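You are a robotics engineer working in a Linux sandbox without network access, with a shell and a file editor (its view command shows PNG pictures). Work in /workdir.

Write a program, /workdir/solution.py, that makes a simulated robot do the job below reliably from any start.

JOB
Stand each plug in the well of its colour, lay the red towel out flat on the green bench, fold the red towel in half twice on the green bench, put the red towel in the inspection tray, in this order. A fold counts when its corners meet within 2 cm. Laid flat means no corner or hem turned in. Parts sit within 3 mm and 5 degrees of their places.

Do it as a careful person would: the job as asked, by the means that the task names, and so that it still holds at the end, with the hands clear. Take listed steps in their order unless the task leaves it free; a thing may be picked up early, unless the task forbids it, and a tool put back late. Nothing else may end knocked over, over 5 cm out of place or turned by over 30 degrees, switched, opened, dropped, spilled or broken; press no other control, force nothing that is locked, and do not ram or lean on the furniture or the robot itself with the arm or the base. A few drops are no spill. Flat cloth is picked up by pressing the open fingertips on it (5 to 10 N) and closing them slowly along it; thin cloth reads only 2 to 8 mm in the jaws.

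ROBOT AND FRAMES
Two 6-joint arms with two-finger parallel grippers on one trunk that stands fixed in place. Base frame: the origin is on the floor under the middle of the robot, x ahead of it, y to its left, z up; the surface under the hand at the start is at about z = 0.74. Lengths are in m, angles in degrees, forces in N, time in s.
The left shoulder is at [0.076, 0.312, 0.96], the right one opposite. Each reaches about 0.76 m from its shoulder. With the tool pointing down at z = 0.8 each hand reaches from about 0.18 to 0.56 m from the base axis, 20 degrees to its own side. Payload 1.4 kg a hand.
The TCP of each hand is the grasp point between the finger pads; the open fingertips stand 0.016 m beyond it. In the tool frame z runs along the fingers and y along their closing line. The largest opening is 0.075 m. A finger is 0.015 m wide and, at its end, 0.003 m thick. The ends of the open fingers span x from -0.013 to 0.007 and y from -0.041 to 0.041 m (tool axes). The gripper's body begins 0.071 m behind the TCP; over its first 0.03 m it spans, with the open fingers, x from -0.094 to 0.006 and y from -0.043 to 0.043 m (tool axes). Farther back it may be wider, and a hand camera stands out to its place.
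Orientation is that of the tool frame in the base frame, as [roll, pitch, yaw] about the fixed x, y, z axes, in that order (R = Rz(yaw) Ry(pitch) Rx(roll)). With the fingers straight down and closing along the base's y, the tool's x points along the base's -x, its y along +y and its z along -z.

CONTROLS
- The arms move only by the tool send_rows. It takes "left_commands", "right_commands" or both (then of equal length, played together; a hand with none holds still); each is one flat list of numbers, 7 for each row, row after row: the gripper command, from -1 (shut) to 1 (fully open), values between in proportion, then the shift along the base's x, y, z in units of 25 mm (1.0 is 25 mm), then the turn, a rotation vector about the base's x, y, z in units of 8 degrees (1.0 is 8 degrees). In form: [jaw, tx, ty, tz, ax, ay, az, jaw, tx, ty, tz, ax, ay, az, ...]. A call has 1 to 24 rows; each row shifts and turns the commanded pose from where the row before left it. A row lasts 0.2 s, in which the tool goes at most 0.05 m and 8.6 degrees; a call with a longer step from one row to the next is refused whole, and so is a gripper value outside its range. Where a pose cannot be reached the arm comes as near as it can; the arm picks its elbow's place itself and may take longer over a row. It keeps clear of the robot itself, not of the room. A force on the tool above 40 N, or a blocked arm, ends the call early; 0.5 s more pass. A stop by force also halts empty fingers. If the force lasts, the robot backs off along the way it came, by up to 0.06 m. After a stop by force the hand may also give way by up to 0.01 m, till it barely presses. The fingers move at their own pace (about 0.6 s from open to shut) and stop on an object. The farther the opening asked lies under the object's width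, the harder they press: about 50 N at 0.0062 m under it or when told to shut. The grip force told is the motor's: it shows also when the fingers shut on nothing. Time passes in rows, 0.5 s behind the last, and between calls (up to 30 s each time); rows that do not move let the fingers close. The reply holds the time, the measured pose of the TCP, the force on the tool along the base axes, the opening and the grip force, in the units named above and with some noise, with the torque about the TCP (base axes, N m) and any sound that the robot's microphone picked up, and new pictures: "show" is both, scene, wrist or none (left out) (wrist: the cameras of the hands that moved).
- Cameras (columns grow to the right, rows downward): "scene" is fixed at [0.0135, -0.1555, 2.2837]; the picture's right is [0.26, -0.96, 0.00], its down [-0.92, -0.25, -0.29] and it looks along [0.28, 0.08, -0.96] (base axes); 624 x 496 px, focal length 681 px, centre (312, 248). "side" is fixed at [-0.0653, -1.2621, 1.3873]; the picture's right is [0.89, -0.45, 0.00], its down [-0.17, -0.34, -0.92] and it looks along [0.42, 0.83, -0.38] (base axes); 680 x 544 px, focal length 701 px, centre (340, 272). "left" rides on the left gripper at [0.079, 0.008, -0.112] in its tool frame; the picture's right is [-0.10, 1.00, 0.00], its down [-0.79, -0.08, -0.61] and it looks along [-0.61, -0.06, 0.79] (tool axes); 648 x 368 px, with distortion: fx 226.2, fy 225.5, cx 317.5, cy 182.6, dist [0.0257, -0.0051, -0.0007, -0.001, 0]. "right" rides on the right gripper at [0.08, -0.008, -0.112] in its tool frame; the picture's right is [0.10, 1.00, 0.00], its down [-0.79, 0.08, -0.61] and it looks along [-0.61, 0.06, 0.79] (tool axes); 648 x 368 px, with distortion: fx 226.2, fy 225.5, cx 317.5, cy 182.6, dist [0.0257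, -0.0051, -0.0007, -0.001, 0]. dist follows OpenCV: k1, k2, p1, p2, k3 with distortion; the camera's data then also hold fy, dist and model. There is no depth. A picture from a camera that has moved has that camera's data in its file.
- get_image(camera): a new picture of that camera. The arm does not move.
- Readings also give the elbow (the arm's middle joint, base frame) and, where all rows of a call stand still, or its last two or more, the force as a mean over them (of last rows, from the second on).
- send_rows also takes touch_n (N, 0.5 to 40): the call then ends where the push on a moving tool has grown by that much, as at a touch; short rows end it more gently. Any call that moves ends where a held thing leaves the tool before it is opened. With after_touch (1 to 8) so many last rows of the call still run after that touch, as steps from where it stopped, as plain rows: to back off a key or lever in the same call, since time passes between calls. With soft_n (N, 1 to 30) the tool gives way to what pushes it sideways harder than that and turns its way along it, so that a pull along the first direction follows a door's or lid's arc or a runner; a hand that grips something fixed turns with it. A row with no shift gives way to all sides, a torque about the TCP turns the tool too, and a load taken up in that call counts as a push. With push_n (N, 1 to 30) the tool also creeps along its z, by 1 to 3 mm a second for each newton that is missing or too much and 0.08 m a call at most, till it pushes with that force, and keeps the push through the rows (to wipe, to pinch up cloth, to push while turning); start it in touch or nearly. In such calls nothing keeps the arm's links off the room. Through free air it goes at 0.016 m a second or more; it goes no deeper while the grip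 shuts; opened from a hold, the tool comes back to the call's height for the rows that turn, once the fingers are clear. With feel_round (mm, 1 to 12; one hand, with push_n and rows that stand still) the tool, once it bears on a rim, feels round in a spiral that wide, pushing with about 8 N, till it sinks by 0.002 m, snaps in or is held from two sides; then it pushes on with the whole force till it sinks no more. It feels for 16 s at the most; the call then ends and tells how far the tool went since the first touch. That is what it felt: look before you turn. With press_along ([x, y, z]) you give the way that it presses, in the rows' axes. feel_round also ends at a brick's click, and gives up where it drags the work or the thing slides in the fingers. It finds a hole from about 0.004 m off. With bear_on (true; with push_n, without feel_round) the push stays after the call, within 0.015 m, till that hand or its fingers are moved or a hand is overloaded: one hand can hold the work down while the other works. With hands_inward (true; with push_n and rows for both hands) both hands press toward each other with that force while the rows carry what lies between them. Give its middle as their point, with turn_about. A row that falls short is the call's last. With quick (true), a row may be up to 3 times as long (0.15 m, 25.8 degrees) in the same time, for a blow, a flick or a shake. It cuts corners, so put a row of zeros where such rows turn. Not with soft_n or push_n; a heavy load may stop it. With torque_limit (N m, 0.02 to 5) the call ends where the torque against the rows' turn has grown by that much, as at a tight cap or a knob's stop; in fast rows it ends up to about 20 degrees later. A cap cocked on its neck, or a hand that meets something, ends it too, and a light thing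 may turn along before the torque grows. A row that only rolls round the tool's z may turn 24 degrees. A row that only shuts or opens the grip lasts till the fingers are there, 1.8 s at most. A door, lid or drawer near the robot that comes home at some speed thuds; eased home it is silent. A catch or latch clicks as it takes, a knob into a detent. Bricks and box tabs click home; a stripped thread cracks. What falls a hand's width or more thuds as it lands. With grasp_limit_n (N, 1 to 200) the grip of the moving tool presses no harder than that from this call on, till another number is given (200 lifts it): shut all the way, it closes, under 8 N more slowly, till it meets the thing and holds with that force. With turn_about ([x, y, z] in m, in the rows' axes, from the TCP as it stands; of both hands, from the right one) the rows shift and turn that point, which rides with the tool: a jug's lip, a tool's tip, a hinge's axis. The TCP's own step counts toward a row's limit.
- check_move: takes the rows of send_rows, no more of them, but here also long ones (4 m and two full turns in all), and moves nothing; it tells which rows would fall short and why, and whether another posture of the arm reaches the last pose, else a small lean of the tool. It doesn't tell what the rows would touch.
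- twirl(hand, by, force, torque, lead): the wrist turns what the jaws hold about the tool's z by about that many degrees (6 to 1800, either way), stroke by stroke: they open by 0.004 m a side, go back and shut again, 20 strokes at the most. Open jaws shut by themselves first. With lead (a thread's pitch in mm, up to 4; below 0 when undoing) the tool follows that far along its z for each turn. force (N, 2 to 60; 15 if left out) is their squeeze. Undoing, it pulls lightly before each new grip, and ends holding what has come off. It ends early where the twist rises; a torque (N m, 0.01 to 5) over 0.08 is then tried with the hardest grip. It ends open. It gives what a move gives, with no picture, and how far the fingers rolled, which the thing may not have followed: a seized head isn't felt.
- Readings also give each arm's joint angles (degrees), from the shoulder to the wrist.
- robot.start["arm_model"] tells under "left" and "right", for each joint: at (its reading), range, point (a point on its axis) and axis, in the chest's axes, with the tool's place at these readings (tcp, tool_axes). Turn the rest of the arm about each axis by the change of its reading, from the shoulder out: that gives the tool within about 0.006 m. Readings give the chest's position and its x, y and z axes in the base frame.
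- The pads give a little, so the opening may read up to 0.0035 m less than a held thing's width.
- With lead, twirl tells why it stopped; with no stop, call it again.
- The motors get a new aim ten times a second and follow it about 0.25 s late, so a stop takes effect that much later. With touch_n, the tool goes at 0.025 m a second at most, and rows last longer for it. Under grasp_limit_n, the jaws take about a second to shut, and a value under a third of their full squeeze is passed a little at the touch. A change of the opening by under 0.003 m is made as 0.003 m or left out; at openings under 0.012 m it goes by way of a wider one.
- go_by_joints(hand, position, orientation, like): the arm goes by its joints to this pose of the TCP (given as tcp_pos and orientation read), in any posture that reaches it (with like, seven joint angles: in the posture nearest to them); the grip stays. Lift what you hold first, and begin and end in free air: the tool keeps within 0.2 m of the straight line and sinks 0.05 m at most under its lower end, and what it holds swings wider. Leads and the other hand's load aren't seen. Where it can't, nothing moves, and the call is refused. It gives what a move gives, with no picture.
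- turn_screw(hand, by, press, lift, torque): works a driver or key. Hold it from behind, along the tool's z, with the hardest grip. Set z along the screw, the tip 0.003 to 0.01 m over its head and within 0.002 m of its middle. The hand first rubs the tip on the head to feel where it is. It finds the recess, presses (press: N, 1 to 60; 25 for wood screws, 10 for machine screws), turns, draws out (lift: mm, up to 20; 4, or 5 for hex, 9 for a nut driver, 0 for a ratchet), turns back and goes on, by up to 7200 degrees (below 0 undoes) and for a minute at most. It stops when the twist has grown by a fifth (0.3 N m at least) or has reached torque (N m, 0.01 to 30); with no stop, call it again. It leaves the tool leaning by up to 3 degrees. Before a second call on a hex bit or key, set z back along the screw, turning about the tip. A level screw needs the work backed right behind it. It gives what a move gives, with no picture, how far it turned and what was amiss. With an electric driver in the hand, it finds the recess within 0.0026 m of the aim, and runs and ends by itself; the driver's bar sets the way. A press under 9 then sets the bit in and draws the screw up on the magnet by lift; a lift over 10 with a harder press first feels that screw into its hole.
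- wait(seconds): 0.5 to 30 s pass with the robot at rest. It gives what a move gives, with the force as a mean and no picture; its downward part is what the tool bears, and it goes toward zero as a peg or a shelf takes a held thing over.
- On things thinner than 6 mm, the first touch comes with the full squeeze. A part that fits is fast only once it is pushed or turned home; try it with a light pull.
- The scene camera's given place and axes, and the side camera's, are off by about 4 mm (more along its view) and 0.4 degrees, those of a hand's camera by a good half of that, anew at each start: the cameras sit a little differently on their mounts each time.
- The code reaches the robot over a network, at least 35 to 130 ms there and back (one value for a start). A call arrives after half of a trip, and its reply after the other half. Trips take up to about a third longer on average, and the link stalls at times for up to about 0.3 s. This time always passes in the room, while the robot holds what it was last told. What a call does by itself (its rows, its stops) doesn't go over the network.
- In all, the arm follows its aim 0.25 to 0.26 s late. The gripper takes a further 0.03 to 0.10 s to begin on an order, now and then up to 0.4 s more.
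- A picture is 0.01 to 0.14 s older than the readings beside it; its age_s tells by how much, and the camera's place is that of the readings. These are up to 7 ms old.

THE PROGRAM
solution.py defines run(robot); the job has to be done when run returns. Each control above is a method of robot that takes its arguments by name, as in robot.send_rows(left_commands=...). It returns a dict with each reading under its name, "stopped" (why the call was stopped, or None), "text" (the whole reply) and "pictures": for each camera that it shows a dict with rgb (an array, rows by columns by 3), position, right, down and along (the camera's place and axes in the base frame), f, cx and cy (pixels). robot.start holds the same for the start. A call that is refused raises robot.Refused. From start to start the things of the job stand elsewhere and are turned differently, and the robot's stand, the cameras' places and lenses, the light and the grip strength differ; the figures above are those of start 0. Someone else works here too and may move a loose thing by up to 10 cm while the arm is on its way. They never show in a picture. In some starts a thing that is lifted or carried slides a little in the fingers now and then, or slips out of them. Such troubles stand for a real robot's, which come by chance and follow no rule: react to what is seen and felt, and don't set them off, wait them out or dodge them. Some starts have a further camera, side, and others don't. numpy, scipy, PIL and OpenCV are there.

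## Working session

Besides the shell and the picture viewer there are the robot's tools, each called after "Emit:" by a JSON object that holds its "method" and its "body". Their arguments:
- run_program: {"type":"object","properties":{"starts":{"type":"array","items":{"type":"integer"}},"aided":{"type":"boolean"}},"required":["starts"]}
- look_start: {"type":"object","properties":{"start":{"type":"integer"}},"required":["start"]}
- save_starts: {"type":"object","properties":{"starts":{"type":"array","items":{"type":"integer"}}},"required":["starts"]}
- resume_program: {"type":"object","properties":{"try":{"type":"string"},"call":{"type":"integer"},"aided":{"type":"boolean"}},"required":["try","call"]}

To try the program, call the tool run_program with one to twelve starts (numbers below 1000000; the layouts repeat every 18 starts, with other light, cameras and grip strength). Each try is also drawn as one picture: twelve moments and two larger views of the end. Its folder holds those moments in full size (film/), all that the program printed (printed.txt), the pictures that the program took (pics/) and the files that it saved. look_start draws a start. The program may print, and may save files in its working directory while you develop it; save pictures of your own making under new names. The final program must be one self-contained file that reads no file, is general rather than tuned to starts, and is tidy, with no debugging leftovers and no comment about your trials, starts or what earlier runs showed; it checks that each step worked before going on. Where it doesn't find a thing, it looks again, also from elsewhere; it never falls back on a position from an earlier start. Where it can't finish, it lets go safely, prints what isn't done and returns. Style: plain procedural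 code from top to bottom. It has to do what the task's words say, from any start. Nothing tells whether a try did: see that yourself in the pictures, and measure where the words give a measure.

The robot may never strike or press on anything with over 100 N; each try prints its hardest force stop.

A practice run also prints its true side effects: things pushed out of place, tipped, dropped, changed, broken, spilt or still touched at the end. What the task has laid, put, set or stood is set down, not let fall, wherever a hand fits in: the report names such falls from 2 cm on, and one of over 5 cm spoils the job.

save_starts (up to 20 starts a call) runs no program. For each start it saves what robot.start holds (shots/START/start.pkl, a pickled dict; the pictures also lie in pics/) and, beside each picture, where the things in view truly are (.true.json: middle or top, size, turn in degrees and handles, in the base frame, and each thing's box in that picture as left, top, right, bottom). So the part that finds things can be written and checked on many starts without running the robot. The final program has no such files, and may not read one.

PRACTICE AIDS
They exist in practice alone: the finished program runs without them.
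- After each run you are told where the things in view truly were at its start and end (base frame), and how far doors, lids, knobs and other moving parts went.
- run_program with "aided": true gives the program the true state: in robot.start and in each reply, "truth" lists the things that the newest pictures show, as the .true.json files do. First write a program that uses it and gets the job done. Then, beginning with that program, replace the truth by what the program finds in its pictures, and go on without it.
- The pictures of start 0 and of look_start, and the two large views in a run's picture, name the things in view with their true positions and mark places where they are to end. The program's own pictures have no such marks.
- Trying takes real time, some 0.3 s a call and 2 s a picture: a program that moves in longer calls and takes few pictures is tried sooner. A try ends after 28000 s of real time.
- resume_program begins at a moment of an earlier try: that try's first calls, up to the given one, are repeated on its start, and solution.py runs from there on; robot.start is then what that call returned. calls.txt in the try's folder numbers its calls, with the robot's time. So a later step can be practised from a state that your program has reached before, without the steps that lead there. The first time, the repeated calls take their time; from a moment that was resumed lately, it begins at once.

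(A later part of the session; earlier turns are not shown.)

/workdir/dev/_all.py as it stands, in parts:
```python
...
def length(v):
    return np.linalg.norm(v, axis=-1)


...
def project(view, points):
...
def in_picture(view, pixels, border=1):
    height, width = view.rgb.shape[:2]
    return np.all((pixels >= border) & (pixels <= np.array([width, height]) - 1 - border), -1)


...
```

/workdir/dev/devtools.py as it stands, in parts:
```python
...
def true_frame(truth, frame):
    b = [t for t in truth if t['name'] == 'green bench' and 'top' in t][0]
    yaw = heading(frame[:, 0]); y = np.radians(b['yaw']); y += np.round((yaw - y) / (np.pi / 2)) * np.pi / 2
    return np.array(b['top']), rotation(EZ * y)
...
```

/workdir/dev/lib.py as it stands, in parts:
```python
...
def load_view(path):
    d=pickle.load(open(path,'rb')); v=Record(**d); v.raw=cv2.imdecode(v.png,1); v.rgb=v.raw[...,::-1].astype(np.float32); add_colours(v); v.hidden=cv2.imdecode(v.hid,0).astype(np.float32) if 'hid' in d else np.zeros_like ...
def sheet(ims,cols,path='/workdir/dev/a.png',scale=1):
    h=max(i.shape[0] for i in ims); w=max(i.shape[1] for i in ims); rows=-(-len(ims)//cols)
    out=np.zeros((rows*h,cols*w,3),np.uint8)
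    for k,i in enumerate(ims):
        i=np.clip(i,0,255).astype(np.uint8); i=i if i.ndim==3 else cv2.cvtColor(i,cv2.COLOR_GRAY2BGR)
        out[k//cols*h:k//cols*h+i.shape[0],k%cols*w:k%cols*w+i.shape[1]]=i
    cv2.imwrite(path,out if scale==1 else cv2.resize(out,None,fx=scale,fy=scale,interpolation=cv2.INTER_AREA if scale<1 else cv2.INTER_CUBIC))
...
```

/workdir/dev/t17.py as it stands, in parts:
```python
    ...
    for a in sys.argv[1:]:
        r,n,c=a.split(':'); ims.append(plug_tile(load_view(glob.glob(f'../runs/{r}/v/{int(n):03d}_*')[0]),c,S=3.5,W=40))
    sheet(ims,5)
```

Emit:
{"method": "run_program", "body": {"starts": [0,10,14,15,16,19,21], "aided": true}}

```text
start 0: the program ran to its end; ended at 598 s after 343 calls; force stops 0; side effects: none; picture: runs/007_start0/film.png
truly, at the start (base frame, m): white setting plug middle [0.318, 0.309, 0.768], turned -30.0 degrees; yellow setting plug middle [0.687, 0.296, 0.768], turned -27.0 degrees; orange setting plug middle [0.59, 0.326, 0.768], turned -151.0 degrees; green setting plug middle [0.267, 0.227, 0.768], turned 3.0 degrees; blue setting plug middle [0.408, 0.246, 0.768], turned -118.0 degrees; black setting plug middle [0.359, 0.365, 0.768], turned 67.0 degrees; red towel middle [0.366, 0.099, 0.758], its own corners [[0.391, 0.105, 0.741], [0.464, 0.021, 0.759], [0.309, 0.124, 0.751], [0.295, 0.215, 0.741]], 23% lying open; green bench top [0.548, -0.03, 0.74], turned -90.0 degrees; inspection tray top [0.447, -0.32, 0.744], turned -90.0 degrees; inspection tray middle [0.408, -0.32, 0.752], turned -90.0 degrees; inspection leaflet middle [0.744, -0.063, 0.873], turned -84.0 degrees
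truly, at the end (base frame, m): white setting plug middle [0.294, -0.218, 0.776], turned -135.0 degrees; yellow setting plug middle [0.294, -0.258, 0.776], turned 150.0 degrees; orange setting plug middle [0.294, -0.298, 0.776], turned 165.0 degrees; green setting plug middle [0.294, -0.338, 0.776], turned 46.0 degrees; blue setting plug middle [0.294, -0.378, 0.776], turned 137.0 degrees; black setting plug middle [0.294, -0.418, 0.776], turned -126.0 degrees; red towel middle [0.366, 0.099, 0.758], its own corners [[0.391, 0.105, 0.741], [0.464, 0.021, 0.759], [0.309, 0.124, 0.751], [0.295, 0.215, 0.741]], 23% lying open; green bench top [0.548, -0.03, 0.74], turned -90.0 degrees; inspection tray top [0.447, -0.32, 0.744], turned -90.0 degrees; inspection tray middle [0.408, -0.32, 0.752], turned -90.0 degrees

start 10: the program ran to its end; ended at 460 s after 278 calls; force stops 0; side effects: none; picture: runs/007_start10/film.png
truly, at the start (base frame, m): white setting plug middle [0.574, 0.347, 0.768], turned -68.0 degrees; yellow setting plug middle [0.419, 0.424, 0.768], turned 82.0 degrees; orange setting plug middle [0.477, 0.212, 0.768], turned 174.0 degrees; green setting plug middle [0.651, 0.379, 0.768], turned 84.0 degrees; blue setting plug middle [0.293, 0.341, 0.768], turned -39.0 degrees; black setting plug middle [0.426, 0.375, 0.768], turned -24.0 degrees; red towel middle [0.476, 0.158, 0.761], its own corners [[0.506, 0.166, 0.741], [0.58, 0.09, 0.756], [0.402, 0.168, 0.741], [0.382, 0.271, 0.742]], 24% lying open; green bench top [0.598, 0.02, 0.74], turned -90.0 degrees; inspection tray top [0.497, -0.27, 0.744], turned -90.0 degrees; inspection tray middle [0.458, -0.27, 0.752], turned -90.0 degrees
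truly, at the end (base frame, m): white setting plug middle [0.344, -0.168, 0.776], turned -119.0 degrees; yellow setting plug middle [0.344, -0.208, 0.776], turned 15.0 degrees; orange setting plug middle [0.344, -0.248, 0.776], turned -44.0 degrees; green setting plug middle [0.344, -0.288, 0.776], turned -122.0 degrees; blue setting plug middle [0.344, -0.328, 0.776], turned -134.0 degrees; black setting plug middle [0.344, -0.368, 0.776], turned -166.0 degrees; red towel middle [0.476, 0.158, 0.76], its own corners [[0.506, 0.166, 0.741], [0.581, 0.09, 0.756], [0.402, 0.168, 0.741], [0.382, 0.271, 0.742]], 24% lying open; green bench top [0.598, 0.02, 0.74], turned -90.0 degrees; inspection tray top [0.497, -0.27, 0.744], turned -90.0 degrees; inspection tray middle [0.458, -0.27, 0.752], turned -90.0 degrees

start 14: the program ran to its end; ended at 585 s after 333 calls; force stops 0; side effects: none; picture: runs/007_start14/film.png
truly, at the start (base frame, m): white setting plug middle [0.573, 0.45, 0.768], turned -61.0 degrees; yellow setting plug middle [0.393, 0.391, 0.768], turned 35.0 degrees; orange setting plug middle [0.748, 0.447, 0.768], turned -49.0 degrees; green setting plug middle [0.485, 0.511, 0.768], turned 53.0 degrees; blue setting plug middle [0.414, 0.507, 0.768], turned -133.0 degrees; black setting plug middle [0.387, 0.579, 0.768], turned -151.0 degrees; red towel middle [0.317, 0.253, 0.76], its own corners [[0.342, 0.247, 0.741], [0.431, 0.2, 0.761], [0.242, 0.265, 0.741], [0.265, 0.336, 0.741]], 23% lying open; green bench top [0.548, 0.17, 0.74], turned -90.0 degrees; inspection tray top [0.447, -0.12, 0.744], turned -90.0 degrees; inspection tray middle [0.408, -0.12, 0.752], turned -90.0 degrees
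truly, at the end (base frame, m): white setting plug middle [0.573, 0.45, 0.768], turned -61.0 degrees; yellow setting plug middle [0.294, -0.058, 0.776], turned -41.0 degrees; orange setting plug middle [0.557, 0.112, 0.751], turned -74.0 degrees; green setting plug middle [0.294, -0.138, 0.776], turned 165.0 degrees; blue setting plug middle [0.294, -0.178, 0.776], turned 165.0 degrees; black setting plug middle [0.294, -0.218, 0.776], turned -164.0 degrees; red towel middle [0.317, 0.253, 0.76], its own corners [[0.342, 0.247, 0.741], [0.431, 0.2, 0.761], [0.242, 0.265, 0.741], [0.265, 0.336, 0.741]], 23% lying open; green bench top [0.548, 0.17, 0.74], turned -90.0 degrees; inspection tray top [0.447, -0.12, 0.744], turned -90.0 degrees; inspection tray middle [0.408, -0.12, 0.752], turned -90.0 degrees
TROUBLE not in their wells: the white, orange plugs

start 15: the program crashed; ended at 10 s after 11 calls; force stops 0; side effects: none; picture: runs/007_start15/film.png
truly, at the start (base frame, m): white setting plug middle [0.61, -0.308, 0.768], turned 146.0 degrees; yellow setting plug middle [0.744, -0.255, 0.768], turned 78.0 degrees; orange setting plug middle [0.508, -0.019, 0.768], turned 116.0 degrees; green setting plug middle [0.542, -0.05, 0.768], turned 147.0 degrees; blue setting plug middle [0.547, -0.313, 0.768], turned 140.0 degrees; black setting plug middle [0.58, -0.095, 0.768], turned -126.0 degrees; red towel middle [0.349, -0.272, 0.759], its own corners [[0.363, -0.287, 0.741], [0.373, -0.394, 0.758], [0.31, -0.211, 0.741], [0.321, -0.131, 0.741]], 24% lying open; green bench top [0.437, -0.479, 0.74], turned -135.0 degrees; inspection tray top [0.161, -0.613, 0.744], turned -135.0 degrees; inspection tray middle [0.133,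 -0.585, 0.752], turned -135.0 degrees; inspection leaflet middle [0.669, -0.57, 0.873], turned -141.0 degrees
truly, at the end (base frame, m): white setting plug middle [0.61, -0.308, 0.768], turned 146.0 degrees; yellow setting plug middle [0.744, -0.255, 0.768], turned 78.0 degrees; orange setting plug middle [0.508, -0.019, 0.768], turned 116.0 degrees; green setting plug middle [0.542, -0.05, 0.768], turned 147.0 degrees; blue setting plug middle [0.547, -0.313, 0.768], turned 140.0 degrees; black setting plug middle [0.58, -0.095, 0.768], turned -126.0 degrees; red towel middle [0.349, -0.272, 0.759], its own corners [[0.363, -0.287, 0.741], [0.373, -0.394, 0.758], [0.31, -0.211, 0.741], [0.321, -0.131, 0.741]], 24% lying open; green bench top [0.437, -0.479, 0.74], turned -135.0 degrees; inspection tray top [0.161, -0.613, 0.744], turned -135.0 degrees; inspection tray middle [0.133, -0.585, 0.752], turned -135.0 degrees
Traceback (most recent call last):
  File "solution.py", line 1531, in run
    survey(job)
    ~~~~~~^^^^^
  File "solution.py", line 870, in survey
    raise Trouble("the tray was not found")
<run_path>.Trouble: the tray was not found

start 16: the program ran to its end; ended at 546 s after 315 calls; force stops 0; side effects: none; picture: runs/007_start16/film.png
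truly, at the start (base frame, m): white setting plug middle [0.443, 0.177, 0.768], turned -118.0 degrees; yellow setting plug middle [0.634, 0.343, 0.768], turned -143.0 degrees; orange setting plug middle [0.294, 0.206, 0.768], turned -150.0 degrees; green setting plug middle [0.492, 0.247, 0.768], turned -11.0 degrees; blue setting plug middle [0.591, 0.116, 0.768], turned -19.0 degrees; black setting plug middle [0.396, 0.15, 0.768], turned -9.0 degrees; red towel middle [0.476, 0.046, 0.761], its own corners [[0.495, 0.046, 0.741], [0.564, -0.037, 0.762], [0.404, 0.075, 0.741], [0.416, 0.166, 0.763]], 19% lying open; green bench top [0.598, -0.08, 0.74], turned -90.0 degrees; inspection tray top [0.497, -0.37, 0.744], turned -90.0 degrees; inspection tray middle [0.458, -0.37, 0.752], turned -90.0 degrees
truly, at the end (base frame, m): white setting plug middle [0.344, -0.268, 0.776], turned 166.0 degrees; yellow setting plug middle [0.344, -0.308, 0.776], turned -150.0 degrees; orange setting plug middle [0.344, -0.348, 0.776], turned 178.0 degrees; green setting plug middle [0.344, -0.388, 0.776], turned -121.0 degrees; blue setting plug middle [0.344, -0.428, 0.776], turned -176.0 degrees; black setting plug middle [0.344, -0.468, 0.776], turned -75.0 degrees; red towel middle [0.475, 0.046, 0.761], its own corners [[0.495, 0.046, 0.741], [0.564, -0.037, 0.762], [0.404, 0.075, 0.741], [0.397, 0.168, 0.744]], 19% lying open; green bench top [0.598, -0.08, 0.74], turned -90.0 degrees; inspection tray top [0.497, -0.37, 0.744], turned -90.0 degrees; inspection tray middle [0.458, -0.37, 0.752], turned -90.0 degrees

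start 19: the program ran to its end; ended at 122 s after 74 calls; force stops 0; side effects: kt orange is still touched; picture: runs/007_start19/film.png
truly, at the start (base frame, m): white setting plug middle [0.23, 0.391, 0.768], turned 150.0 degrees; yellow setting plug middle [0.641, 0.278, 0.768], turned -84.0 degrees; orange setting plug middle [0.283, 0.259, 0.768], turned 3.0 degrees; green setting plug middle [0.556, 0.181, 0.768], turned 161.0 degrees; blue setting plug middle [0.724, 0.249, 0.768], turned 118.0 degrees; black setting plug middle [0.336, 0.363, 0.768], turned 127.0 degrees; red towel middle [0.327, 0.046, 0.756], its own corners [[0.357, 0.03, 0.741], [0.42, -0.052, 0.756], [0.258, 0.083, 0.741], [0.241, 0.174, 0.741]], 27% lying open; green bench top [0.548, -0.03, 0.74], turned -90.0 degrees; inspection tray top [0.447, -0.32, 0.744], turned -90.0 degrees; inspection tray middle [0.408, -0.32, 0.752], turned -90.0 degrees; inspection leaflet middle [0.738, -0.096, 0.873], turned -80.0 degrees
truly, at the end (base frame, m): white setting plug middle [0.23, 0.391, 0.768], turned 150.0 degrees; yellow setting plug middle [0.641, 0.278, 0.768], turned -84.0 degrees; orange setting plug middle [0.126, -0.4, 0.993], turned -121.0 degrees; green setting plug middle [0.476, 0.155, 0.752], turned 21.0 degrees; blue setting plug middle [0.724, 0.249, 0.768], turned 118.0 degrees; black setting plug middle [0.336, 0.363, 0.768], turned 127.0 degrees; red towel middle [0.327, 0.046, 0.756], its own corners [[0.357, 0.03, 0.741], [0.42, -0.052, 0.756], [0.258, 0.083, 0.741], [0.241, 0.174, 0.741]], 27% lying open; green bench top [0.548, -0.03, 0.74], turned -90.0 degrees; inspection tray top [0.447, -0.32, 0.744], turned -90.0 degrees;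 inspection tray middle [0.408, -0.32, 0.752], turned -90.0 degrees
TROUBLE the right arm has no clear way

start 21: the program ran to its end; ended at 619 s after 302 calls; force stops 0; side effects: none; picture: runs/007_start21/film.png
truly, at the start (base frame, m): white setting plug middle [0.521, 0.341, 0.768], turned -173.0 degrees; yellow setting plug middle [0.506, 0.204, 0.768], turned 120.0 degrees; orange setting plug middle [0.663, 0.331, 0.768], turned -129.0 degrees; green setting plug middle [0.578, 0.323, 0.768], turned 19.0 degrees; blue setting plug middle [0.259, 0.362, 0.768], turned -56.0 degrees; black setting plug middle [0.38, 0.373, 0.768], turned 158.0 degrees; red towel middle [0.358, 0.045, 0.76], its own corners [[0.38, 0.032, 0.741], [0.414, -0.066, 0.759], [0.32, 0.092, 0.754], [0.316, 0.182, 0.748]], 19% lying open; green bench top [0.548, -0.03, 0.74], turned -90.0 degrees; inspection tray top [0.447, -0.32, 0.744], turned -90.0 degrees; inspection tray middle [0.408, -0.32, 0.752], turned -90.0 degrees; inspection leaflet middle [0.699, 0.008, 0.873], turned -88.0 degrees
truly, at the end (base frame, m): white setting plug middle [0.355, 0.331, 0.748], turned -61.0 degrees; yellow setting plug middle [0.475, 0.16, 0.749], turned 7.0 degrees; orange setting plug middle [0.545, 0.338, 0.751], turned -35.0 degrees; green setting plug middle [0.294, -0.338, 0.776], turned -102.0 degrees; blue setting plug middle [-0.065, 0.225, 0.058], turned -45.0 degrees; black setting plug middle [0.294, -0.418, 0.776], turned 30.0 degrees; red towel middle [0.358, 0.045, 0.76], its own corners [[0.38, 0.032, 0.741], [0.414, -0.066, 0.759], [0.32, 0.092, 0.754], [0.316, 0.182, 0.748]], 19% lying open; green bench top [0.548, -0.03, 0.74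], turned -90.0 degrees; inspection tray top [0.447, -0.32, 0.744], turned -90.0 degrees; inspection tray middle [0.408, -0.32, 0.752], turned -90.0 degrees
TROUBLE not in their wells: the white, yellow, orange, blue plugs
```

```bash
cd /workdir/runs; for r in 0 10 16; do echo == $r; grep -E "down|felt|held|SLIP|STOP" 007_start$r/notes.txt | sed 's/array//g; s/ F \[[^]]*\]//' | cut -c1-170 | grep -v "set down" | head -20; done | head -c 9000
```

```text
== 0
[50] STOP stopped in row 7 (left hand): the force on the tool changed by as much as was asked; the commanded pose now li
[66] STOP stopped in row 7 (left hand): the force on the tool changed by as much as was asked; the commanded pose now li
[87]   held blue w 0.0148 1.75 (([1.097, 1.073, 0.218]), ([1.097, 1.073, 0.218]), 0) drift [-0.168 -0.057 -0.439]
[88] down right [-0.251 -0.347  0.053] w 0.0148 50.5  [ 0.486  0.524 -0.497]
[104] STOP stopped in row 7 (left hand): the force on the tool changed by as much as was asked; the commanded pose now li
[136]   held white w 0.0148 1.19 (([ 0.481,  0.567, -0.301]), ([ 1.372,  0.432, -0.301]), 0) drift [ 0.235 -0.054 -0.07 ]
[140] down right [-0.252 -0.187  0.053] w 0.0148 44.9  [ 0.687 -0.059 -0.931]
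[160] STOP stopped in row 7 (left hand): the force on the tool changed by as much as was asked; the commanded pose now li
[179]   held green w 0.0133 1.77 (([0.683, 0.302, 1.076]), ([0.683, 0.302, 1.076]), 0) drift [ 0.046 -0.167  0.058]
[180] STOP stopped in row 7 (right hand): the force on the tool changed by as much as was asked; the commanded pose now l
[180] down right [-0.251 -0.306  0.052] w 0.0133 50.1 stopped in row 7 [ 0.087 -0.209  0.159]
[196] STOP stopped in row 7 (left hand): the force on the tool changed by as much as was asked; the commanded pose now li
[215]   held orange w 0.0129 1.76 (([ 0.526,  0.223, -0.248]), ([0.874, 0.691, 0.819]), 1) drift [-0.038 -0.254 -0.623]
[217] STOP stopped in row 7 (right hand): the force on the tool changed by as much as was asked; the commanded pose now l
[217] down right [-0.251 -0.266  0.053] w 0.0129 50.1 stopped in row 7 [ 0.094 -0.237  0.476]
[298]   held yellow w 0.0133 1.56 (([ 1.246,  4.572, -0.283]), ([0.992, 2.432, 1.117]), 0) drift [ 0.289  0.48  -0.387]
[301] STOP stopped in row 8 (right hand): the force on the tool changed by as much as was asked; the commanded pose now l
[301] down right [-0.252 -0.227  0.052] w 0.0133 50.1 stopped in row 8 [0.609 1.105 1.302]
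[334]   held black w 0.0148 1.65 (([-0.54 ,  2.157,  0.262]), ([1.321, 1.371, 0.262]), 0) drift [-0.371 -0.24  -0.322]
[338] down right [-0.25  -0.388  0.054] w 0.0148 50.2  [1.381 0.078 0.234]
== 10
[50] STOP stopped in row 7 (left hand): the force on the tool changed by as much as was asked; the commanded pose now li
[71]   held blue w 0.013 1.71 (([1.534, 1.26 , 0.718]), ([0.816, 1.387, 0.118]), 0) drift [ 0.119 -0.229 -0.46 ]
[73] down right [-0.25  -0.347  0.053] w 0.013 58.8  [ 0.84   0.311 -0.143]
[92] STOP stopped in row 7 (left hand): the force on the tool changed by as much as was asked; the commanded pose now li
[112]   held black w 0.0133 1.72 (([-0.727,  2.354,  0.376]), ([0.217, 1.534, 0.376]), 1) drift [-0.371  0.032 -0.292]
[113] down right [-0.254 -0.388  0.053] w 0.0133 58.9  [-0.026 -0.921  0.025]
[127] STOP stopped in row 8 (left hand): the force on the tool changed by as much as was asked; the commanded pose now li
[149]   held yellow w 0.0128 1.69 (([-0.745,  1.247,  0.3  ]), ([-0.018,  1.503,  0.3  ]), 1) drift [-0.231 -0.018  0.241]
[152] down right [-0.253 -0.226  0.053] w 0.0128 59.0  [-0.394  0.232  0.161]
[174]   held white w 0.0128 1.14 (([ 1.733,  1.65 , -2.502]), ([ 0.956,  0.671, -3.569]), 1) drift [ 0.831  0.99  -0.044]
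[178] down left [-0.253 -0.186  0.054] w 0.0128 59.5  [-0.424 -0.714  1.437]
[195] STOP stopped in row 7 (left hand): the force on the tool changed by as much as was asked; the commanded pose now li
[218]   held orange w 0.013 1.72 (([ 0.561,  1.347, -0.59 ]), ([ 1.023,  0.639, -0.123]), 0) drift [-0.339  0.253 -0.189]
[219] down right [-0.252 -0.268  0.051] w 0.013 59.4  [ 1.078 -0.722 -0.802]
[237] STOP stopped in row 8 (left hand): the force on the tool changed by as much as was asked; the commanded pose now li
[271]   held green w 0.0148 1.62 (([ 0.578,  3.399, -0.199]), ([0.418, 2.096, 0.734]), 0) drift [-0.724  0.245  0.126]
[273] STOP stopped in row 8 (right hand): the force on the tool changed by as much as was asked; the commanded pose now l
[273] down right [-0.253 -0.306  0.053] w 0.0148 52.2 stopped in row 8 [-0.002  1.006  1.128]
== 16
[91]   held green w 0.0143 1.72 (([-0.212,  3.025, -0.195]), ([1.308, 2.526, 0.738]), 1) drift [ 0.145 -0.366 -0.206]
[95] down right [-0.253 -0.306  0.051] w 0.0143 55.1  [-0.14  -0.64   0.043]
[112] STOP stopped in row 8 (left hand): the force on the tool changed by as much as was asked; the commanded pose now li
[131]   held white w 0.0146 1.12 (([0.584, 2.595, 0.792]), ([-0.143,  2.339,  0.792]), 1) drift [-0.116  0.579  0.299]
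[133] down right [-0.251 -0.185  0.053] w 0.0146 53.0  [-0.186  0.418  0.225]
[172]   held black w 0.0146 1.66 (([0.305, 3.938, 1.192]), ([1.435, 3.402, 1.659]), 0) drift [ 0.301 -0.193 -0.06 ]
[176] down right [-0.252 -0.386  0.053] w 0.0146 52.9  [0.142 0.235 1.111]
[191] STOP stopped in row 7 (left hand): the force on the tool changed by as much as was asked; the commanded pose now li
[213]   held orange w 0.0143 1.69 (([-0.185,  0.139,  0.408]), ([1.155, 1.411, 1.474]), 1) drift [0.066 0.923 0.029]
[217] STOP stopped in row 8 (right hand): the force on the tool changed by as much as was asked; the commanded pose now l
[217] down right [-0.252 -0.266  0.053] w 0.0143 57.9 stopped in row 8 [-0.02   0.332  1.487]
[236] STOP stopped in row 8 (left hand): the force on the tool changed by as much as was asked; the commanded pose now li
[263] STOP stopped in row 8 (left hand): the force on the tool changed by as much as was asked; the commanded pose now li
[285]   held yellow w 0.0127 1.46 (([ 0.822, -0.373, -0.1  ]), ([0.678, 1.601, 0.967]), 0) drift [-0.384  0.085  0.006]
[287] STOP stopped in row 7 (right hand): the force on the tool changed by as much as was asked; the commanded pose now l
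[287] down right [-0.253 -0.225  0.054] w 0.0127 58.2 stopped in row 7 [-0.381 -0.297  1.033]
[306]   held blue w 0.0149 1.59 (([1.806, 3.251, 0.575]), ([1.656, 1.947, 1.042]), 0) drift [-0.216  0.124 -0.025]
[310] down right [-0.252 -0.348  0.052] w 0.0149 57.7  [-0.031  0.122  0.543]
```

```bash
cd /workdir/runs; grep -v " view \|tip\| rack " 007_start14/notes.txt | sed 's/array//g; s/ F \[[^]]*\]//' | cut -c1-150 | awk 'NR>3' | grep -n "" | tail -n +22 | head -75 | head -c 9000
```

```text
22:[129] down left [-0.25  -0.229  0.052] w 0.0145 54.8  [0.395 0.606 0.15 ]
23:[132]   plug yellow 0.84 [ 2.046 -0.565 -0.   ] (([-0.254, -0.228,  0.036]), 0) 0.0 [0.    0.195 0.   ]
24:[132] PLAN green left 1.6335 [-0.062  0.34   0.   ] [0. 0. 1.] [-0.252 -0.309  0.008] -0.0
25:[135]   plug green 0.91 [ 0.538  0.63  -0.   ] (([-0.063,  0.341,  0.028]), 0) 0.0 
26:[140] gripped left [-0.062  0.34   0.043] w 0.0129 58.6 
27:[147]   held green w 0.0129 1.68 (([ 2.309, -0.581, -1.361]), ([ 2.626, -0.038, -0.761]), 0) drift [-0.243 -0.225  0.221]
28:[151] down left [-0.25  -0.306  0.05 ] w 0.0129 58.7  [-0.027  1.075 -0.559]
29:[154]   plug green 0.84 [-0.645 -0.135 -0.   ] (([-0.254, -0.308,  0.036]), 0) 0.0 [-2.75   0.625  0.   ]
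30:[154] PLAN white left 3.2969 [0.026 0.28  0.   ] [0. 0. 1.] [-0.252 -0.189  0.008] -15.0
31:[159]   plug white None None (([0.025, 0.28 , 0.028]), 0) None 
32:[161]   plug white None None (([0.025, 0.28 , 0.028]), 0) None 
33:[163]   plug white 0.81 [ 0.371  0.328 -1.158] (([0.025, 0.28 , 0.028]), 0) 2.3724 
34:[163] PLAN white left 3.2515 [0.026 0.28  0.   ] [0. 0. 1.] [-0.252 -0.189  0.008] -15.0
35:[166]   plug white None None (([0.025, 0.28 , 0.028]), 0) None 
36:[169]   plug white None None (([0.025, 0.28 , 0.028]), 0) None 
37:[171]   plug white 0.8 [-0.001 -0.55  -0.981] (([0.025, 0.28 , 0.028]), 0) 2.3724 
38:[171] PLAN white left 3.2393 [0.026 0.28  0.   ] [0. 0. 1.] [-0.252 -0.189  0.008] -15.0
39:[174]   plug white None None (([0.025, 0.28 , 0.028]), 0) None 
40:[177]   plug white None None (([0.025, 0.28 , 0.028]), 0) None 
41:[179]   plug white 0.8 [ 0.743  0.363 -0.85 ] (([0.025, 0.28 , 0.028]), 0) 0.9211 
42:[179] PLAN white left 3.2823 [0.026 0.28  0.   ] [0. 0. 1.] [-0.252 -0.189  0.008] -15.0
43:[182]   plug white None None (([0.025, 0.28 , 0.028]), 0) None 
44:[185]   plug white None None (([0.025, 0.28 , 0.028]), 0) None 
45:[187]   plug white 0.81 [-0.007  1.992 -0.82 ] (([0.025, 0.28 , 0.028]), 0) 5.7296 
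46:[187] PLAN orange left 15.7601 [0.199 0.274 0.   ] [0. 0. 1.] [-0.089  0.362  0.   ] 60.0
47:[190]   plug orange 1.0 [-4.288 -0.388 -0.   ] (([0.2  , 0.277, 0.028]), 0) 0.0 
48:[198] gripped left [0.198 0.277 0.044] w 0.0132 59.2 
49:[202] set down left [-0.08   0.367  0.047] w 0.0132 59.1  [0.007 0.005 0.004]
50:[204] PLAN orange left 2.0147 [-0.089  0.362  0.   ] [0. 0. 1.] [-0.252 -0.269  0.008] 12.0
51:[208]   plug orange None None (([-0.076,  0.37 ,  0.028]), 0) None 
52:[211]   plug orange None None (([-0.076,  0.37 ,  0.028]), 0) None 
53:[213]   plug orange 0.94 [ 1.58   0.183 -1.89 ] (([-0.076,  0.37 ,  0.028]), 0) 2.3705 
54:[213] PLAN orange left 2.0139 [-0.075  0.37   0.   ] [0. 0. 1.] [-0.252 -0.269  0.008] 12.0
55:[216]   plug orange 1.0 [-0.301 -0.641 -0.   ] (([-0.076,  0.37 ,  0.028]), 0) 0.0 
56:[225] gripped left [-0.074  0.369  0.045] w 0.0129 59.2 
57:[227] STOP stopped in row 14 (left hand): the held thing left the tool; the commanded pose is now the measured one
58:[227] SOUND heard thud
59:[227] SLIPPED orange
60:[230]   plug orange None None (([ 0.009, -0.058,  0.011]), 96) None 
61:[234]   plug orange 0.75 [29.197 10.261 -7.757] (([ 0.009, -0.058,  0.011]), 96) 67.7177 
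62:[234] PLAN white left 3.2709 [0.026 0.28  0.   ] [0. 0. 1.] [-0.252 -0.189  0.008] -15.0
63:[237]   plug white None None (([0.025, 0.28 , 0.028]), 0) None 
64:[240]   plug white None None (([0.025, 0.28 , 0.028]), 0) None 
65:[242]   plug white 0.81 [ 0.262  0.405 -1.189] (([0.025, 0.28 , 0.028]), 0) 1.9115 
66:[242] PLAN white left 3.2677 [0.026 0.28  0.   ] [0. 0. 1.] [-0.252 -0.189  0.008] -15.0
67:[245]   plug white None None (([0.025, 0.28 , 0.028]), 0) None 
68:[248]   plug white None None (([0.025, 0.28 , 0.028]), 0) None 
69:[250]   plug white 0.82 [-0.235 -0.014 -0.699] (([0.025, 0.28 , 0.028]), 0) 2.2325 
70:[250] PLAN white left 3.2208 [0.025 0.279 0.   ] [0. 0. 1.] [-0.252 -0.189  0.008] -15.0
71:[253]   plug white None None (([0.025, 0.28 , 0.028]), 0) None 
72:[256]   plug white None None (([0.025, 0.28 , 0.028]), 0) None 
73:[258]   plug white 0.81 [ 0.431 -1.176 -0.457] (([0.025, 0.28 , 0.028]), 0) 1.6711 
74:[258] PLAN white left 3.2541 [0.025 0.279 0.   ] [0. 0. 1.] [-0.252 -0.189  0.008] -15.0
75:[261]   plug white None None (([0.025, 0.28 , 0.028]), 0) None 
76:[264]   plug white None None (([0.025, 0.28 , 0.028]), 0) None 
77:[266]   plug white 0.8 [ 0.37   0.596 -0.971] (([0.025, 0.28 , 0.028]), 0) 1.9115 
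78:[266] PLAN white left 3.2761 [0.026 0.28  0.   ] [0. 0. 1.] [-0.252 -0.189  0.008] -15.0
79:[269]   plug white None None (([0.025, 0.28 , 0.028]), 0) None 
80:[272]   plug white None None (([0.025, 0.28 , 0.028]), 0) None 
81:[274]   plug white 0.81 [-0.125  1.406 -1.157] (([0.025, 0.28 , 0.028]), 0) 4.2302 
82:[274] PLAN white left 3.2694 [0.025 0.28  0.   ] [0. 0. 1.] [-0.252 -0.189  0.008] -15.0
83:[277]   plug white None None (([0.025, 0.28 , 0.028]), 0) None 
84:[280]   plug white None None (([0.025, 0.28 , 0.028]), 0) None 
85:[282]   plug white 0.82 [ 0.273 -1.    -1.082] (([0.025, 0.28 , 0.028]), 0) 1.6402 
86:[282] PLAN white left 3.2626 [0.025 0.279 0.   ] [0. 0. 1.] [-0.252 -0.189  0.008] -15.0
87:[285]   plug white None None (([0.025, 0.28 , 0.028]), 0) None 
88:[288]   plug white None None (([0.025, 0.28 , 0.028]), 0) None 
89:[290]   plug white 0.81 [ 0.36   0.222 -0.967] (([0.025, 0.28 , 0.028]), 0) 0.2742 
90:[290] PLAN white left 3.2608 [0.025 0.28  0.   ] [0. 0. 1.] [-0.252 -0.189  0.008] -15.0
91:[293]   plug white None None (([0.025, 0.28 , 0.028]), 0) None 
92:[296]   plug white None None (([0.025, 0.28 , 0.028]), 0) None 
93:[298]   plug white 0.82 [ 0.101  0.031 -0.653] (([0.025, 0.28 , 0.028]), 0) 0.8665 
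94:[298] PLAN white left 3.2433 [0.025 0.28  0.   ] [0. 0. 1.] [-0.252 -0.189  0.008] -15.0
95:[301]   plug white None None (([0.025, 0.28 , 0.028]), 0) None 
96:[304]   plug white None None (([0.025, 0.28 , 0.028]), 0) None 
```

```bash
cd /workdir/runs; for r in 21; do grep -v " view \|tip\| rack \|None None\|force on the tool" 007_start$r/notes.txt | sed 's/array//g; s/ F \[[^]]*\]//' | cut -c1-140 | awk 'NR>3' | head -70; done | head -c 8000; echo; tail -5 007_start19/notes.txt | cut -c1-160; grep -n "orange" 007_start14/notes.txt | tail -3 | cut -c1-160
```

```text
[43]   plug yellow 0.97 [-1.859  2.194 -0.   ] (([-0.042,  0.234,  0.028]), 0) 0.0 
[49] gripped left [-0.04   0.236  0.046] w 0.0143 48.6 
[57]   plug orange 0.96 [-3.13   0.299 -0.   ] (([0.115, 0.361, 0.028]), 0) 0.0 
[63] gripped left [0.112 0.362 0.044] w 0.015 45.6 
[71]   plug white 0.79 [-0.235 -0.009 -0.   ] (([-0.034,  0.374,  0.028]), 0) 0.0 
[77] gripped left [-0.032  0.373  0.045] w 0.0129 46.2 
[85]   plug blue 0.95 [-0.595 -1.139 -0.   ] (([-0.289,  0.392,  0.028]), 0) 0.0 
[90] gripped left [-0.288  0.394  0.045] w 0.0133 45.6 
[94] SOUND heard thud, thud
[106]   plug yellow 0.91 [  3.339 -13.035  -9.91 ] (([-0.073,  0.19 ,  0.009]), 96) 34.1614 
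[119] PLAN white left 3.4941 [-0.167  0.302  0.   ] [0. 0. 1.] [-0.249 -0.078  0.   ] 12.0
[128]   plug white 0.83 [-1.235  0.777  1.392] (([-0.169,  0.291,  0.009]), 92) 97.4028 
[132] PLAN black left 3.5195 [-0.17   0.401  0.   ] [0. 0. 1.] [-0.249 -0.078  0.   ] 12.0
[135]   plug black 0.93 [-1.875  0.371 -0.   ] (([-0.168,  0.403,  0.028]), 0) 0.0 
[142] gripped left [-0.167  0.403  0.044] w 0.015 51.1 
[146] set down left [-0.248 -0.081  0.046] w 0.015 50.8 stopped in row 7 [-0.    -0.     0.001]
[148] PLAN black right 0.0922 [-0.249 -0.078  0.   ] [0. 0. 1.] [-0.253 -0.387  0.008] -0.0
[153]   plug black 0.59 [-0.559 -1.281 -0.   ] (([-0.249, -0.082,  0.028]), 0) 0.0 
[159] gripped right [-0.248 -0.082  0.045] w 0.0133 51.4 
[167]   held black w 0.0133 1.42 (([ 0.576,  1.314, -0.531]), ([ 1.147,  1.059, -0.998]), 0) drift [ 0.065 -0.59  -0.231]
[171] down right [-0.251 -0.386  0.053] w 0.0133 51.0  [ 1.317  0.897 -0.681]
[174]   plug black 0.83 [-0.221  1.921 -0.   ] (([-0.254, -0.388,  0.036]), 0) 0.0 [-0.75   1.141  0.   ]
[174] PLAN green left 4.522 [0.03  0.353 0.   ] [0. 0. 1.] [-0.249 -0.078  0.   ] 24.0
[177]   plug green 0.98 [-0.238  1.21  -0.   ] (([0.03 , 0.353, 0.028]), 0) 0.0 
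[184] gripped left [0.033 0.355 0.046] w 0.0146 46.5 
[188] set down left [-0.247 -0.082  0.046] w 0.0146 45.8 stopped in row 8 [ 0.    -0.001 -0.   ]
[190] PLAN green right 0.0976 [-0.249 -0.078  0.   ] [0. 0. 1.] [-0.253 -0.307  0.008] -0.0
[195]   plug green 0.84 [ 0.159 -0.428 -0.   ] (([-0.248, -0.083,  0.028]), 0) 0.0 
[201] gripped right [-0.247 -0.082  0.044] w 0.015 50.9 
[209]   held green w 0.015 1.56 (([ 0.714,  0.886, -1.004]), ([ 0.899,  0.857, -0.537]), 0) drift [ 0.154  0.464 -0.365]
[210] down right [-0.251 -0.307  0.051] w 0.015 51.3  [ 0.378  0.743 -0.753]
[213]   plug green 0.85 [-0.09   1.015 -0.   ] (([-0.254, -0.308,  0.036]), 0) 0.0 [-0.625  0.234  0.   ]
[213] PLAN orange left 3.6522 [-0.005  0.372  0.   ] [0. 0. 1.] [-0.249 -0.078  0.   ] 12.0
[222]   plug orange 0.8 [1.805 0.635 9.207] (([-0.003,  0.368,  0.011]), 97) 120.6792 
[226] PLAN white left 12.4982 [-0.184  0.268  0.014] [ 0.496  0.859 -0.129] [-0.249 -0.078  0.   ] -37.4028
[235]   plug white 0.75 [ -7.676  -3.129 -12.009] (([-0.193,  0.361,  0.008]), 93) 29.8312 
[255]   plug blue 0.36 [ 322.329 -612.096  702.974] (([-0.613,  0.255, -0.682]), 102) 42.9718 
[259]   plug blue 0.44 [ 325.515 -616.586  708.668] (([-0.613,  0.255, -0.682]), 102) 89.5231 
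[302] CHECKPOINT plugs call 302 clock 618.9

[53] gripped left [0.011 0.212 0.046] F [-2.0, -0.5, 1.7] w 0.0129 51.9 
[63] view right agree 64 surprise 0.1 [-0.407 -0.055 -0.033] [-0.002  0.074 -0.01 ]
[63]   plug orange 0.96 [-2.106 -3.483 -0.   ] (array([-0.265,  0.289,  0.028]), 0) 0.0 
[69] gripped right [-0.266  0.288  0.044] F [-2.4, -5.6, 0.7] w 0.0132 51.8 
[74] CHECKPOINT plugs call 74 clock 122.1
141:[227] SLIPPED orange
143:[230]   plug orange None None (array([ 0.009, -0.058,  0.011]), 96) None 
145:[234]   plug orange 0.75 [29.197 10.261 -7.757] (array([ 0.009, -0.058,  0.011]), 96) 67.7177 
```

```bash
cd /workdir/dev; cat > t22.py <<'E'
from lib import *
# run n1 n2 ...  -> sheet of raw views
r=sys.argv[1]; ims=[]
for n in sys.argv[2:]:
    if n[0]=='c':
        fs=[f for f in sorted(glob.glob(f'../runs/{r}/v/*.pkl')) if pickle.load(open(f,'rb'))['calls']==int(n[1:])]
    else: fs=glob.glob(f'../runs/{r}/v/{int(n):03d}_*')
    v=load_view(fs[0]); im=v.raw.copy(); cv2.putText(im,fs[0].split('/')[-1]+' c%d'%v.calls,(2,14),0,0.5,(255,0,255),1); ims.append(im)
sheet(ims,3 if len(ims)!=4 else 2)
E
python3 t22.py 007_start15 1 2 3; cp a.png b.png; python3 t22.py 007_start14 c159 c228 c230 c234 2>&1 | tail -1; grep " view " ../runs/007_start14/notes.txt | awk -F'[][]' '$2>=226 && $2<=235' | cut -c1-120
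```

```text
IndexError: list index out of range
[230] view left agree 122 surprise 0.5 [-0.258 -0.322 -0.09 ] [-0.055 -0.112 -0.078]
[234] view right agree 36 surprise 0.7 [0.122 0.203 0.392] [0.172 0.092 0.07 ]
```

View /workdir/dev/b.png

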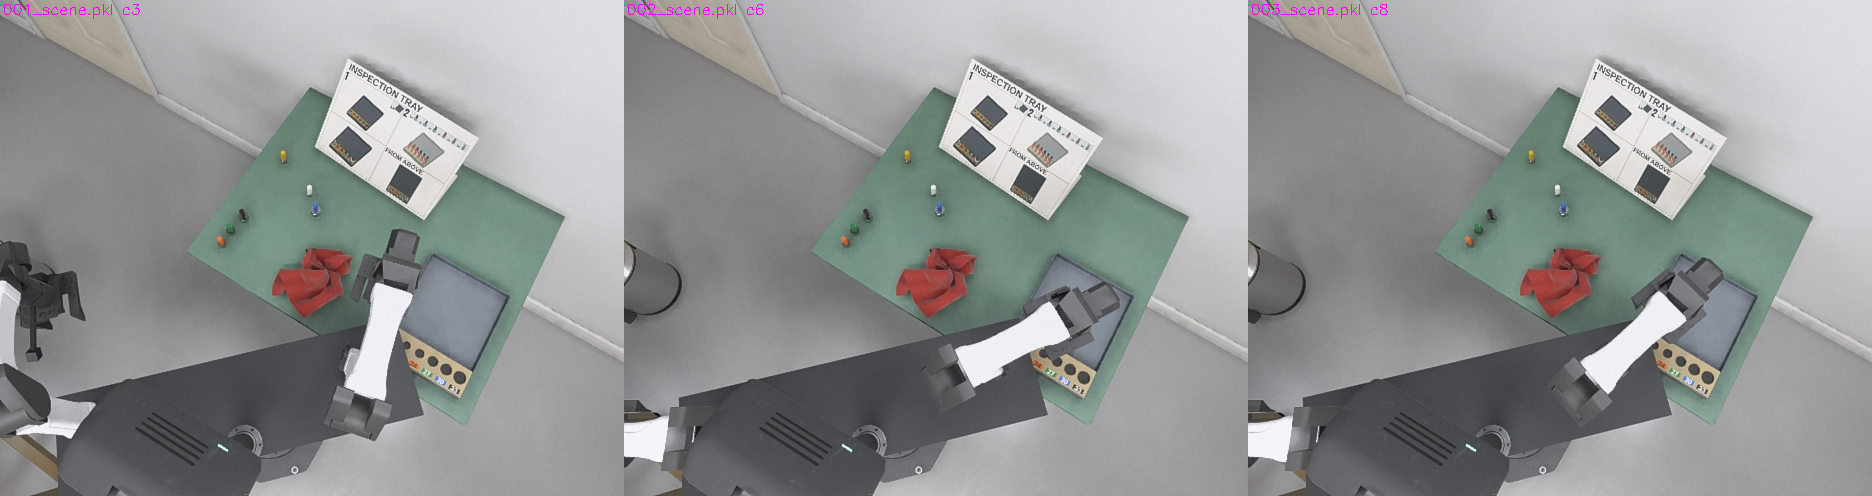

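```bash
cd /workdir/dev; cat > mk3.py <<'E'
from lib import *
S=[]
for run in ['007_start21','007_start14','007_start19']:
    V=[]
    for f in sorted(glob.glob(f'../runs/{run}/v/*.pkl')):
        d=pickle.load(open(f,'rb'))
        if not d['truth']: continue
        o,fr=true_frame(d['truth0'],d['frame'])
        for th in d['truth']:
            if 'setting plug' in th['name'] and th['tilt']>30:
                p=(np.array(th['centre'])-o)@fr
                v=Record(**d); v.rgb=np.zeros((368,648) if d['name']!='scene' else (496,624))
                if p[2]>-0.01 and in_picture(v,project(v,p),14) and (p-v.place)@v.axes[:,2]>0.05 and (length(p-v.place)<0.45 or d['name']=='scene'):
                    S.append((f,th['name'].split()[0],p,th,d['name']))
pickle.dump(S,open('set3.pkl','wb'))
print(len(S)); print(S[0][3])
ims=[]
W=[s for s in S if s[4]!='scene']
for f,c,p,th,n in W[::max(1,len(W)//24)][:24]:
    v=load_view(f); u=project(v,p); x0,y0=int(u[0])-40,int(u[1])-40
    cut=lambda I:cv2.resize(cv2.copyMakeBorder(I,90,90,90,90,cv2.BORDER_CONSTANT)[y0+90:y0+170,x0+90:x0+170],None,fx=2.5,fy=2.5,interpolation=cv2.INTER_CUBIC)
    im=cut(v.raw); cv2.putText(im,f.split('/')[2][-2:]+':'+f.split('/')[-1][:3]+' c%d'%v.calls,(2,14),0,0.5,(255,0,255),1)
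    ims.append(np.vstack([im,cv2.cvtColor(np.clip(cut(v.shades[c])*255,0,255).astype(np.uint8),cv2.COLOR_GRAY2BGR)[40:160]]))
sheet(ims,8)
E
python3 mk3.py | head -c 900
```

```text
81
{'name': 'orange setting plug', 'centre': [0.545, 0.338, 0.751], 'size': [0.024, 0.024, 0.056], 'yaw': -35.0, 'tilt': 97, 'foot_top_z': [0.731, 0.771]}
```

View /workdir/dev/a.png

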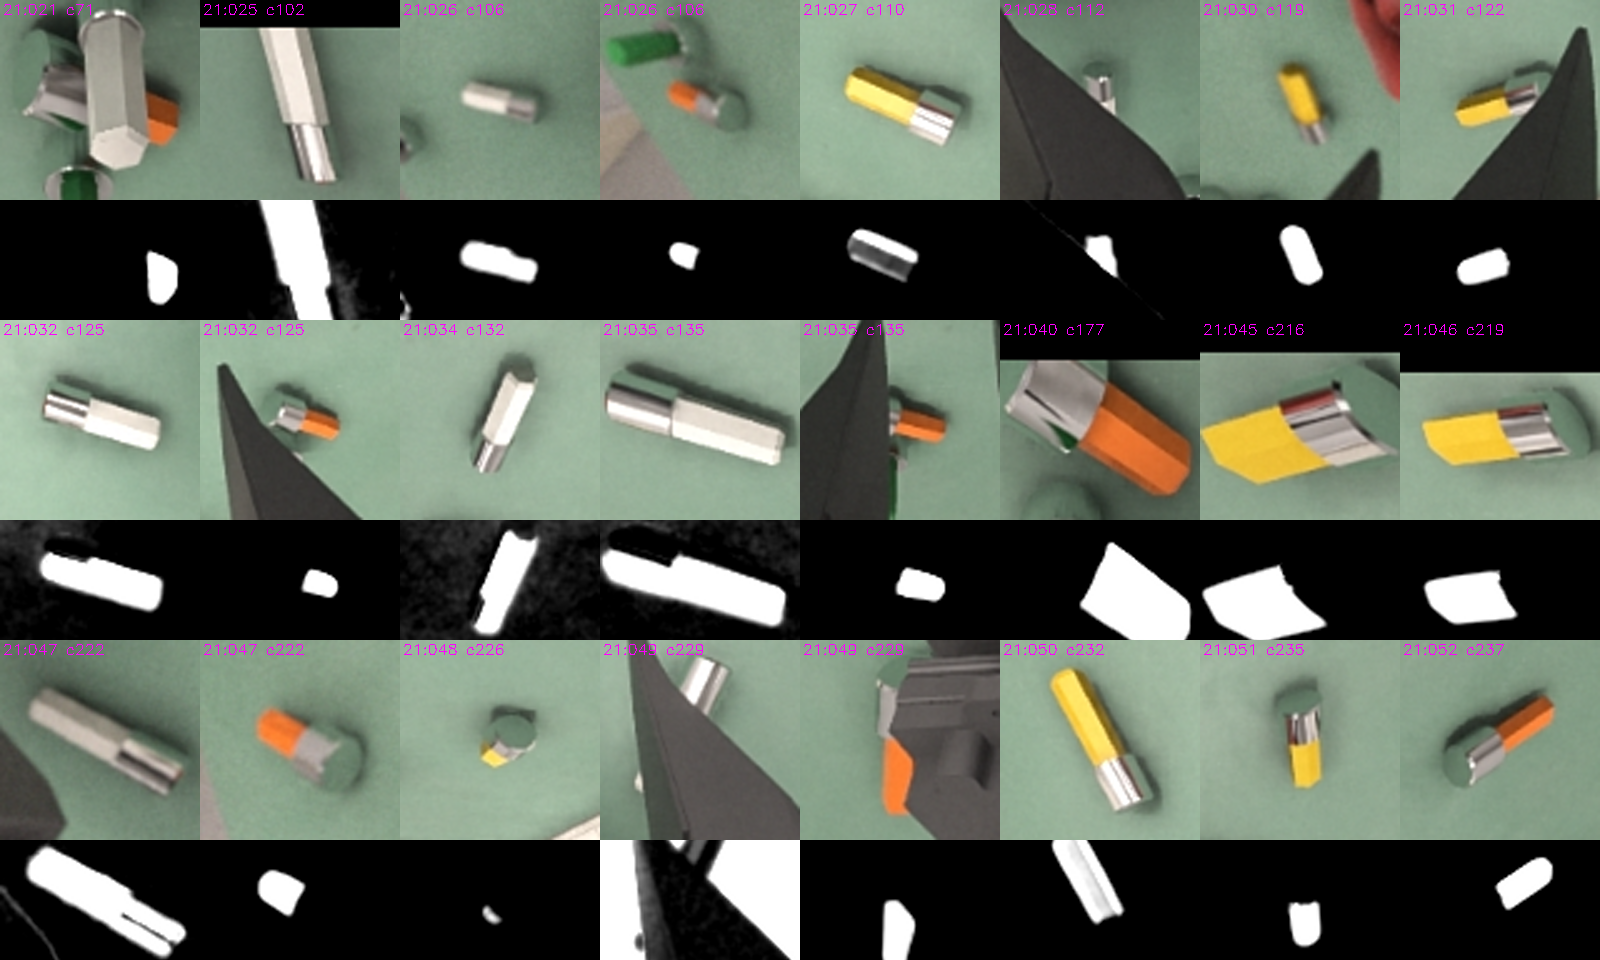

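```bash
cd /workdir/dev; python3 - <<'E' | cut -c1-400
import pickle,numpy as np
S=pickle.load(open('set3.pkl','rb'))
R={}
for f,c,p,th,n in S:
    k=(f.split('/')[2],c); e=(tuple(np.round(p[:2],3).tolist()),th['tilt'])
    if not R.get(k) or R[k][-1][1]!=e: R.setdefault(k,[]).append((f.split('/')[-1][:3],e))
for k in R: print(k,R[k])
E
grep -h "SOUND" ../runs/007_*/notes.txt | sort | uniq -c | head; sed -n '60,75p' ../runs/007_start19/calls.txt | cut -c1-150
```

```text
('007_start21', 'orange') [('021', ((-0.003, 0.368), 97))]
('007_start21', 'white') [('023', ((-0.169, 0.291), 92)), ('049', ((-0.189, 0.35), 93)), ('050', ((-0.193, 0.361), 93))]
('007_start21', 'yellow') [('023', ((-0.073, 0.19), 96))]
('007_start14', 'orange') [('051', ((0.009, -0.058), 96))]
('007_start19', 'green') [('021', ((-0.072, 0.185), 100))]
      1 [227] SOUND heard thud
      1 [94] SOUND heard thud, thud
60 101.3 s send_rows
61 103.8 s send_rows
62 104.7 s send_rows
63 104.7 s get_image
64 106.0 s send_rows
65 106.9 s send_rows
66 107.9 s send_rows
67 109.9 s send_rows
68 110.9 s send_rows
69 112.1 s send_rows
70 113.6 s send_rows
71 114.4 s send_rows
72 119.8 s send_rows
73 122.1 s send_rows
74 122.2 s get_image
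```

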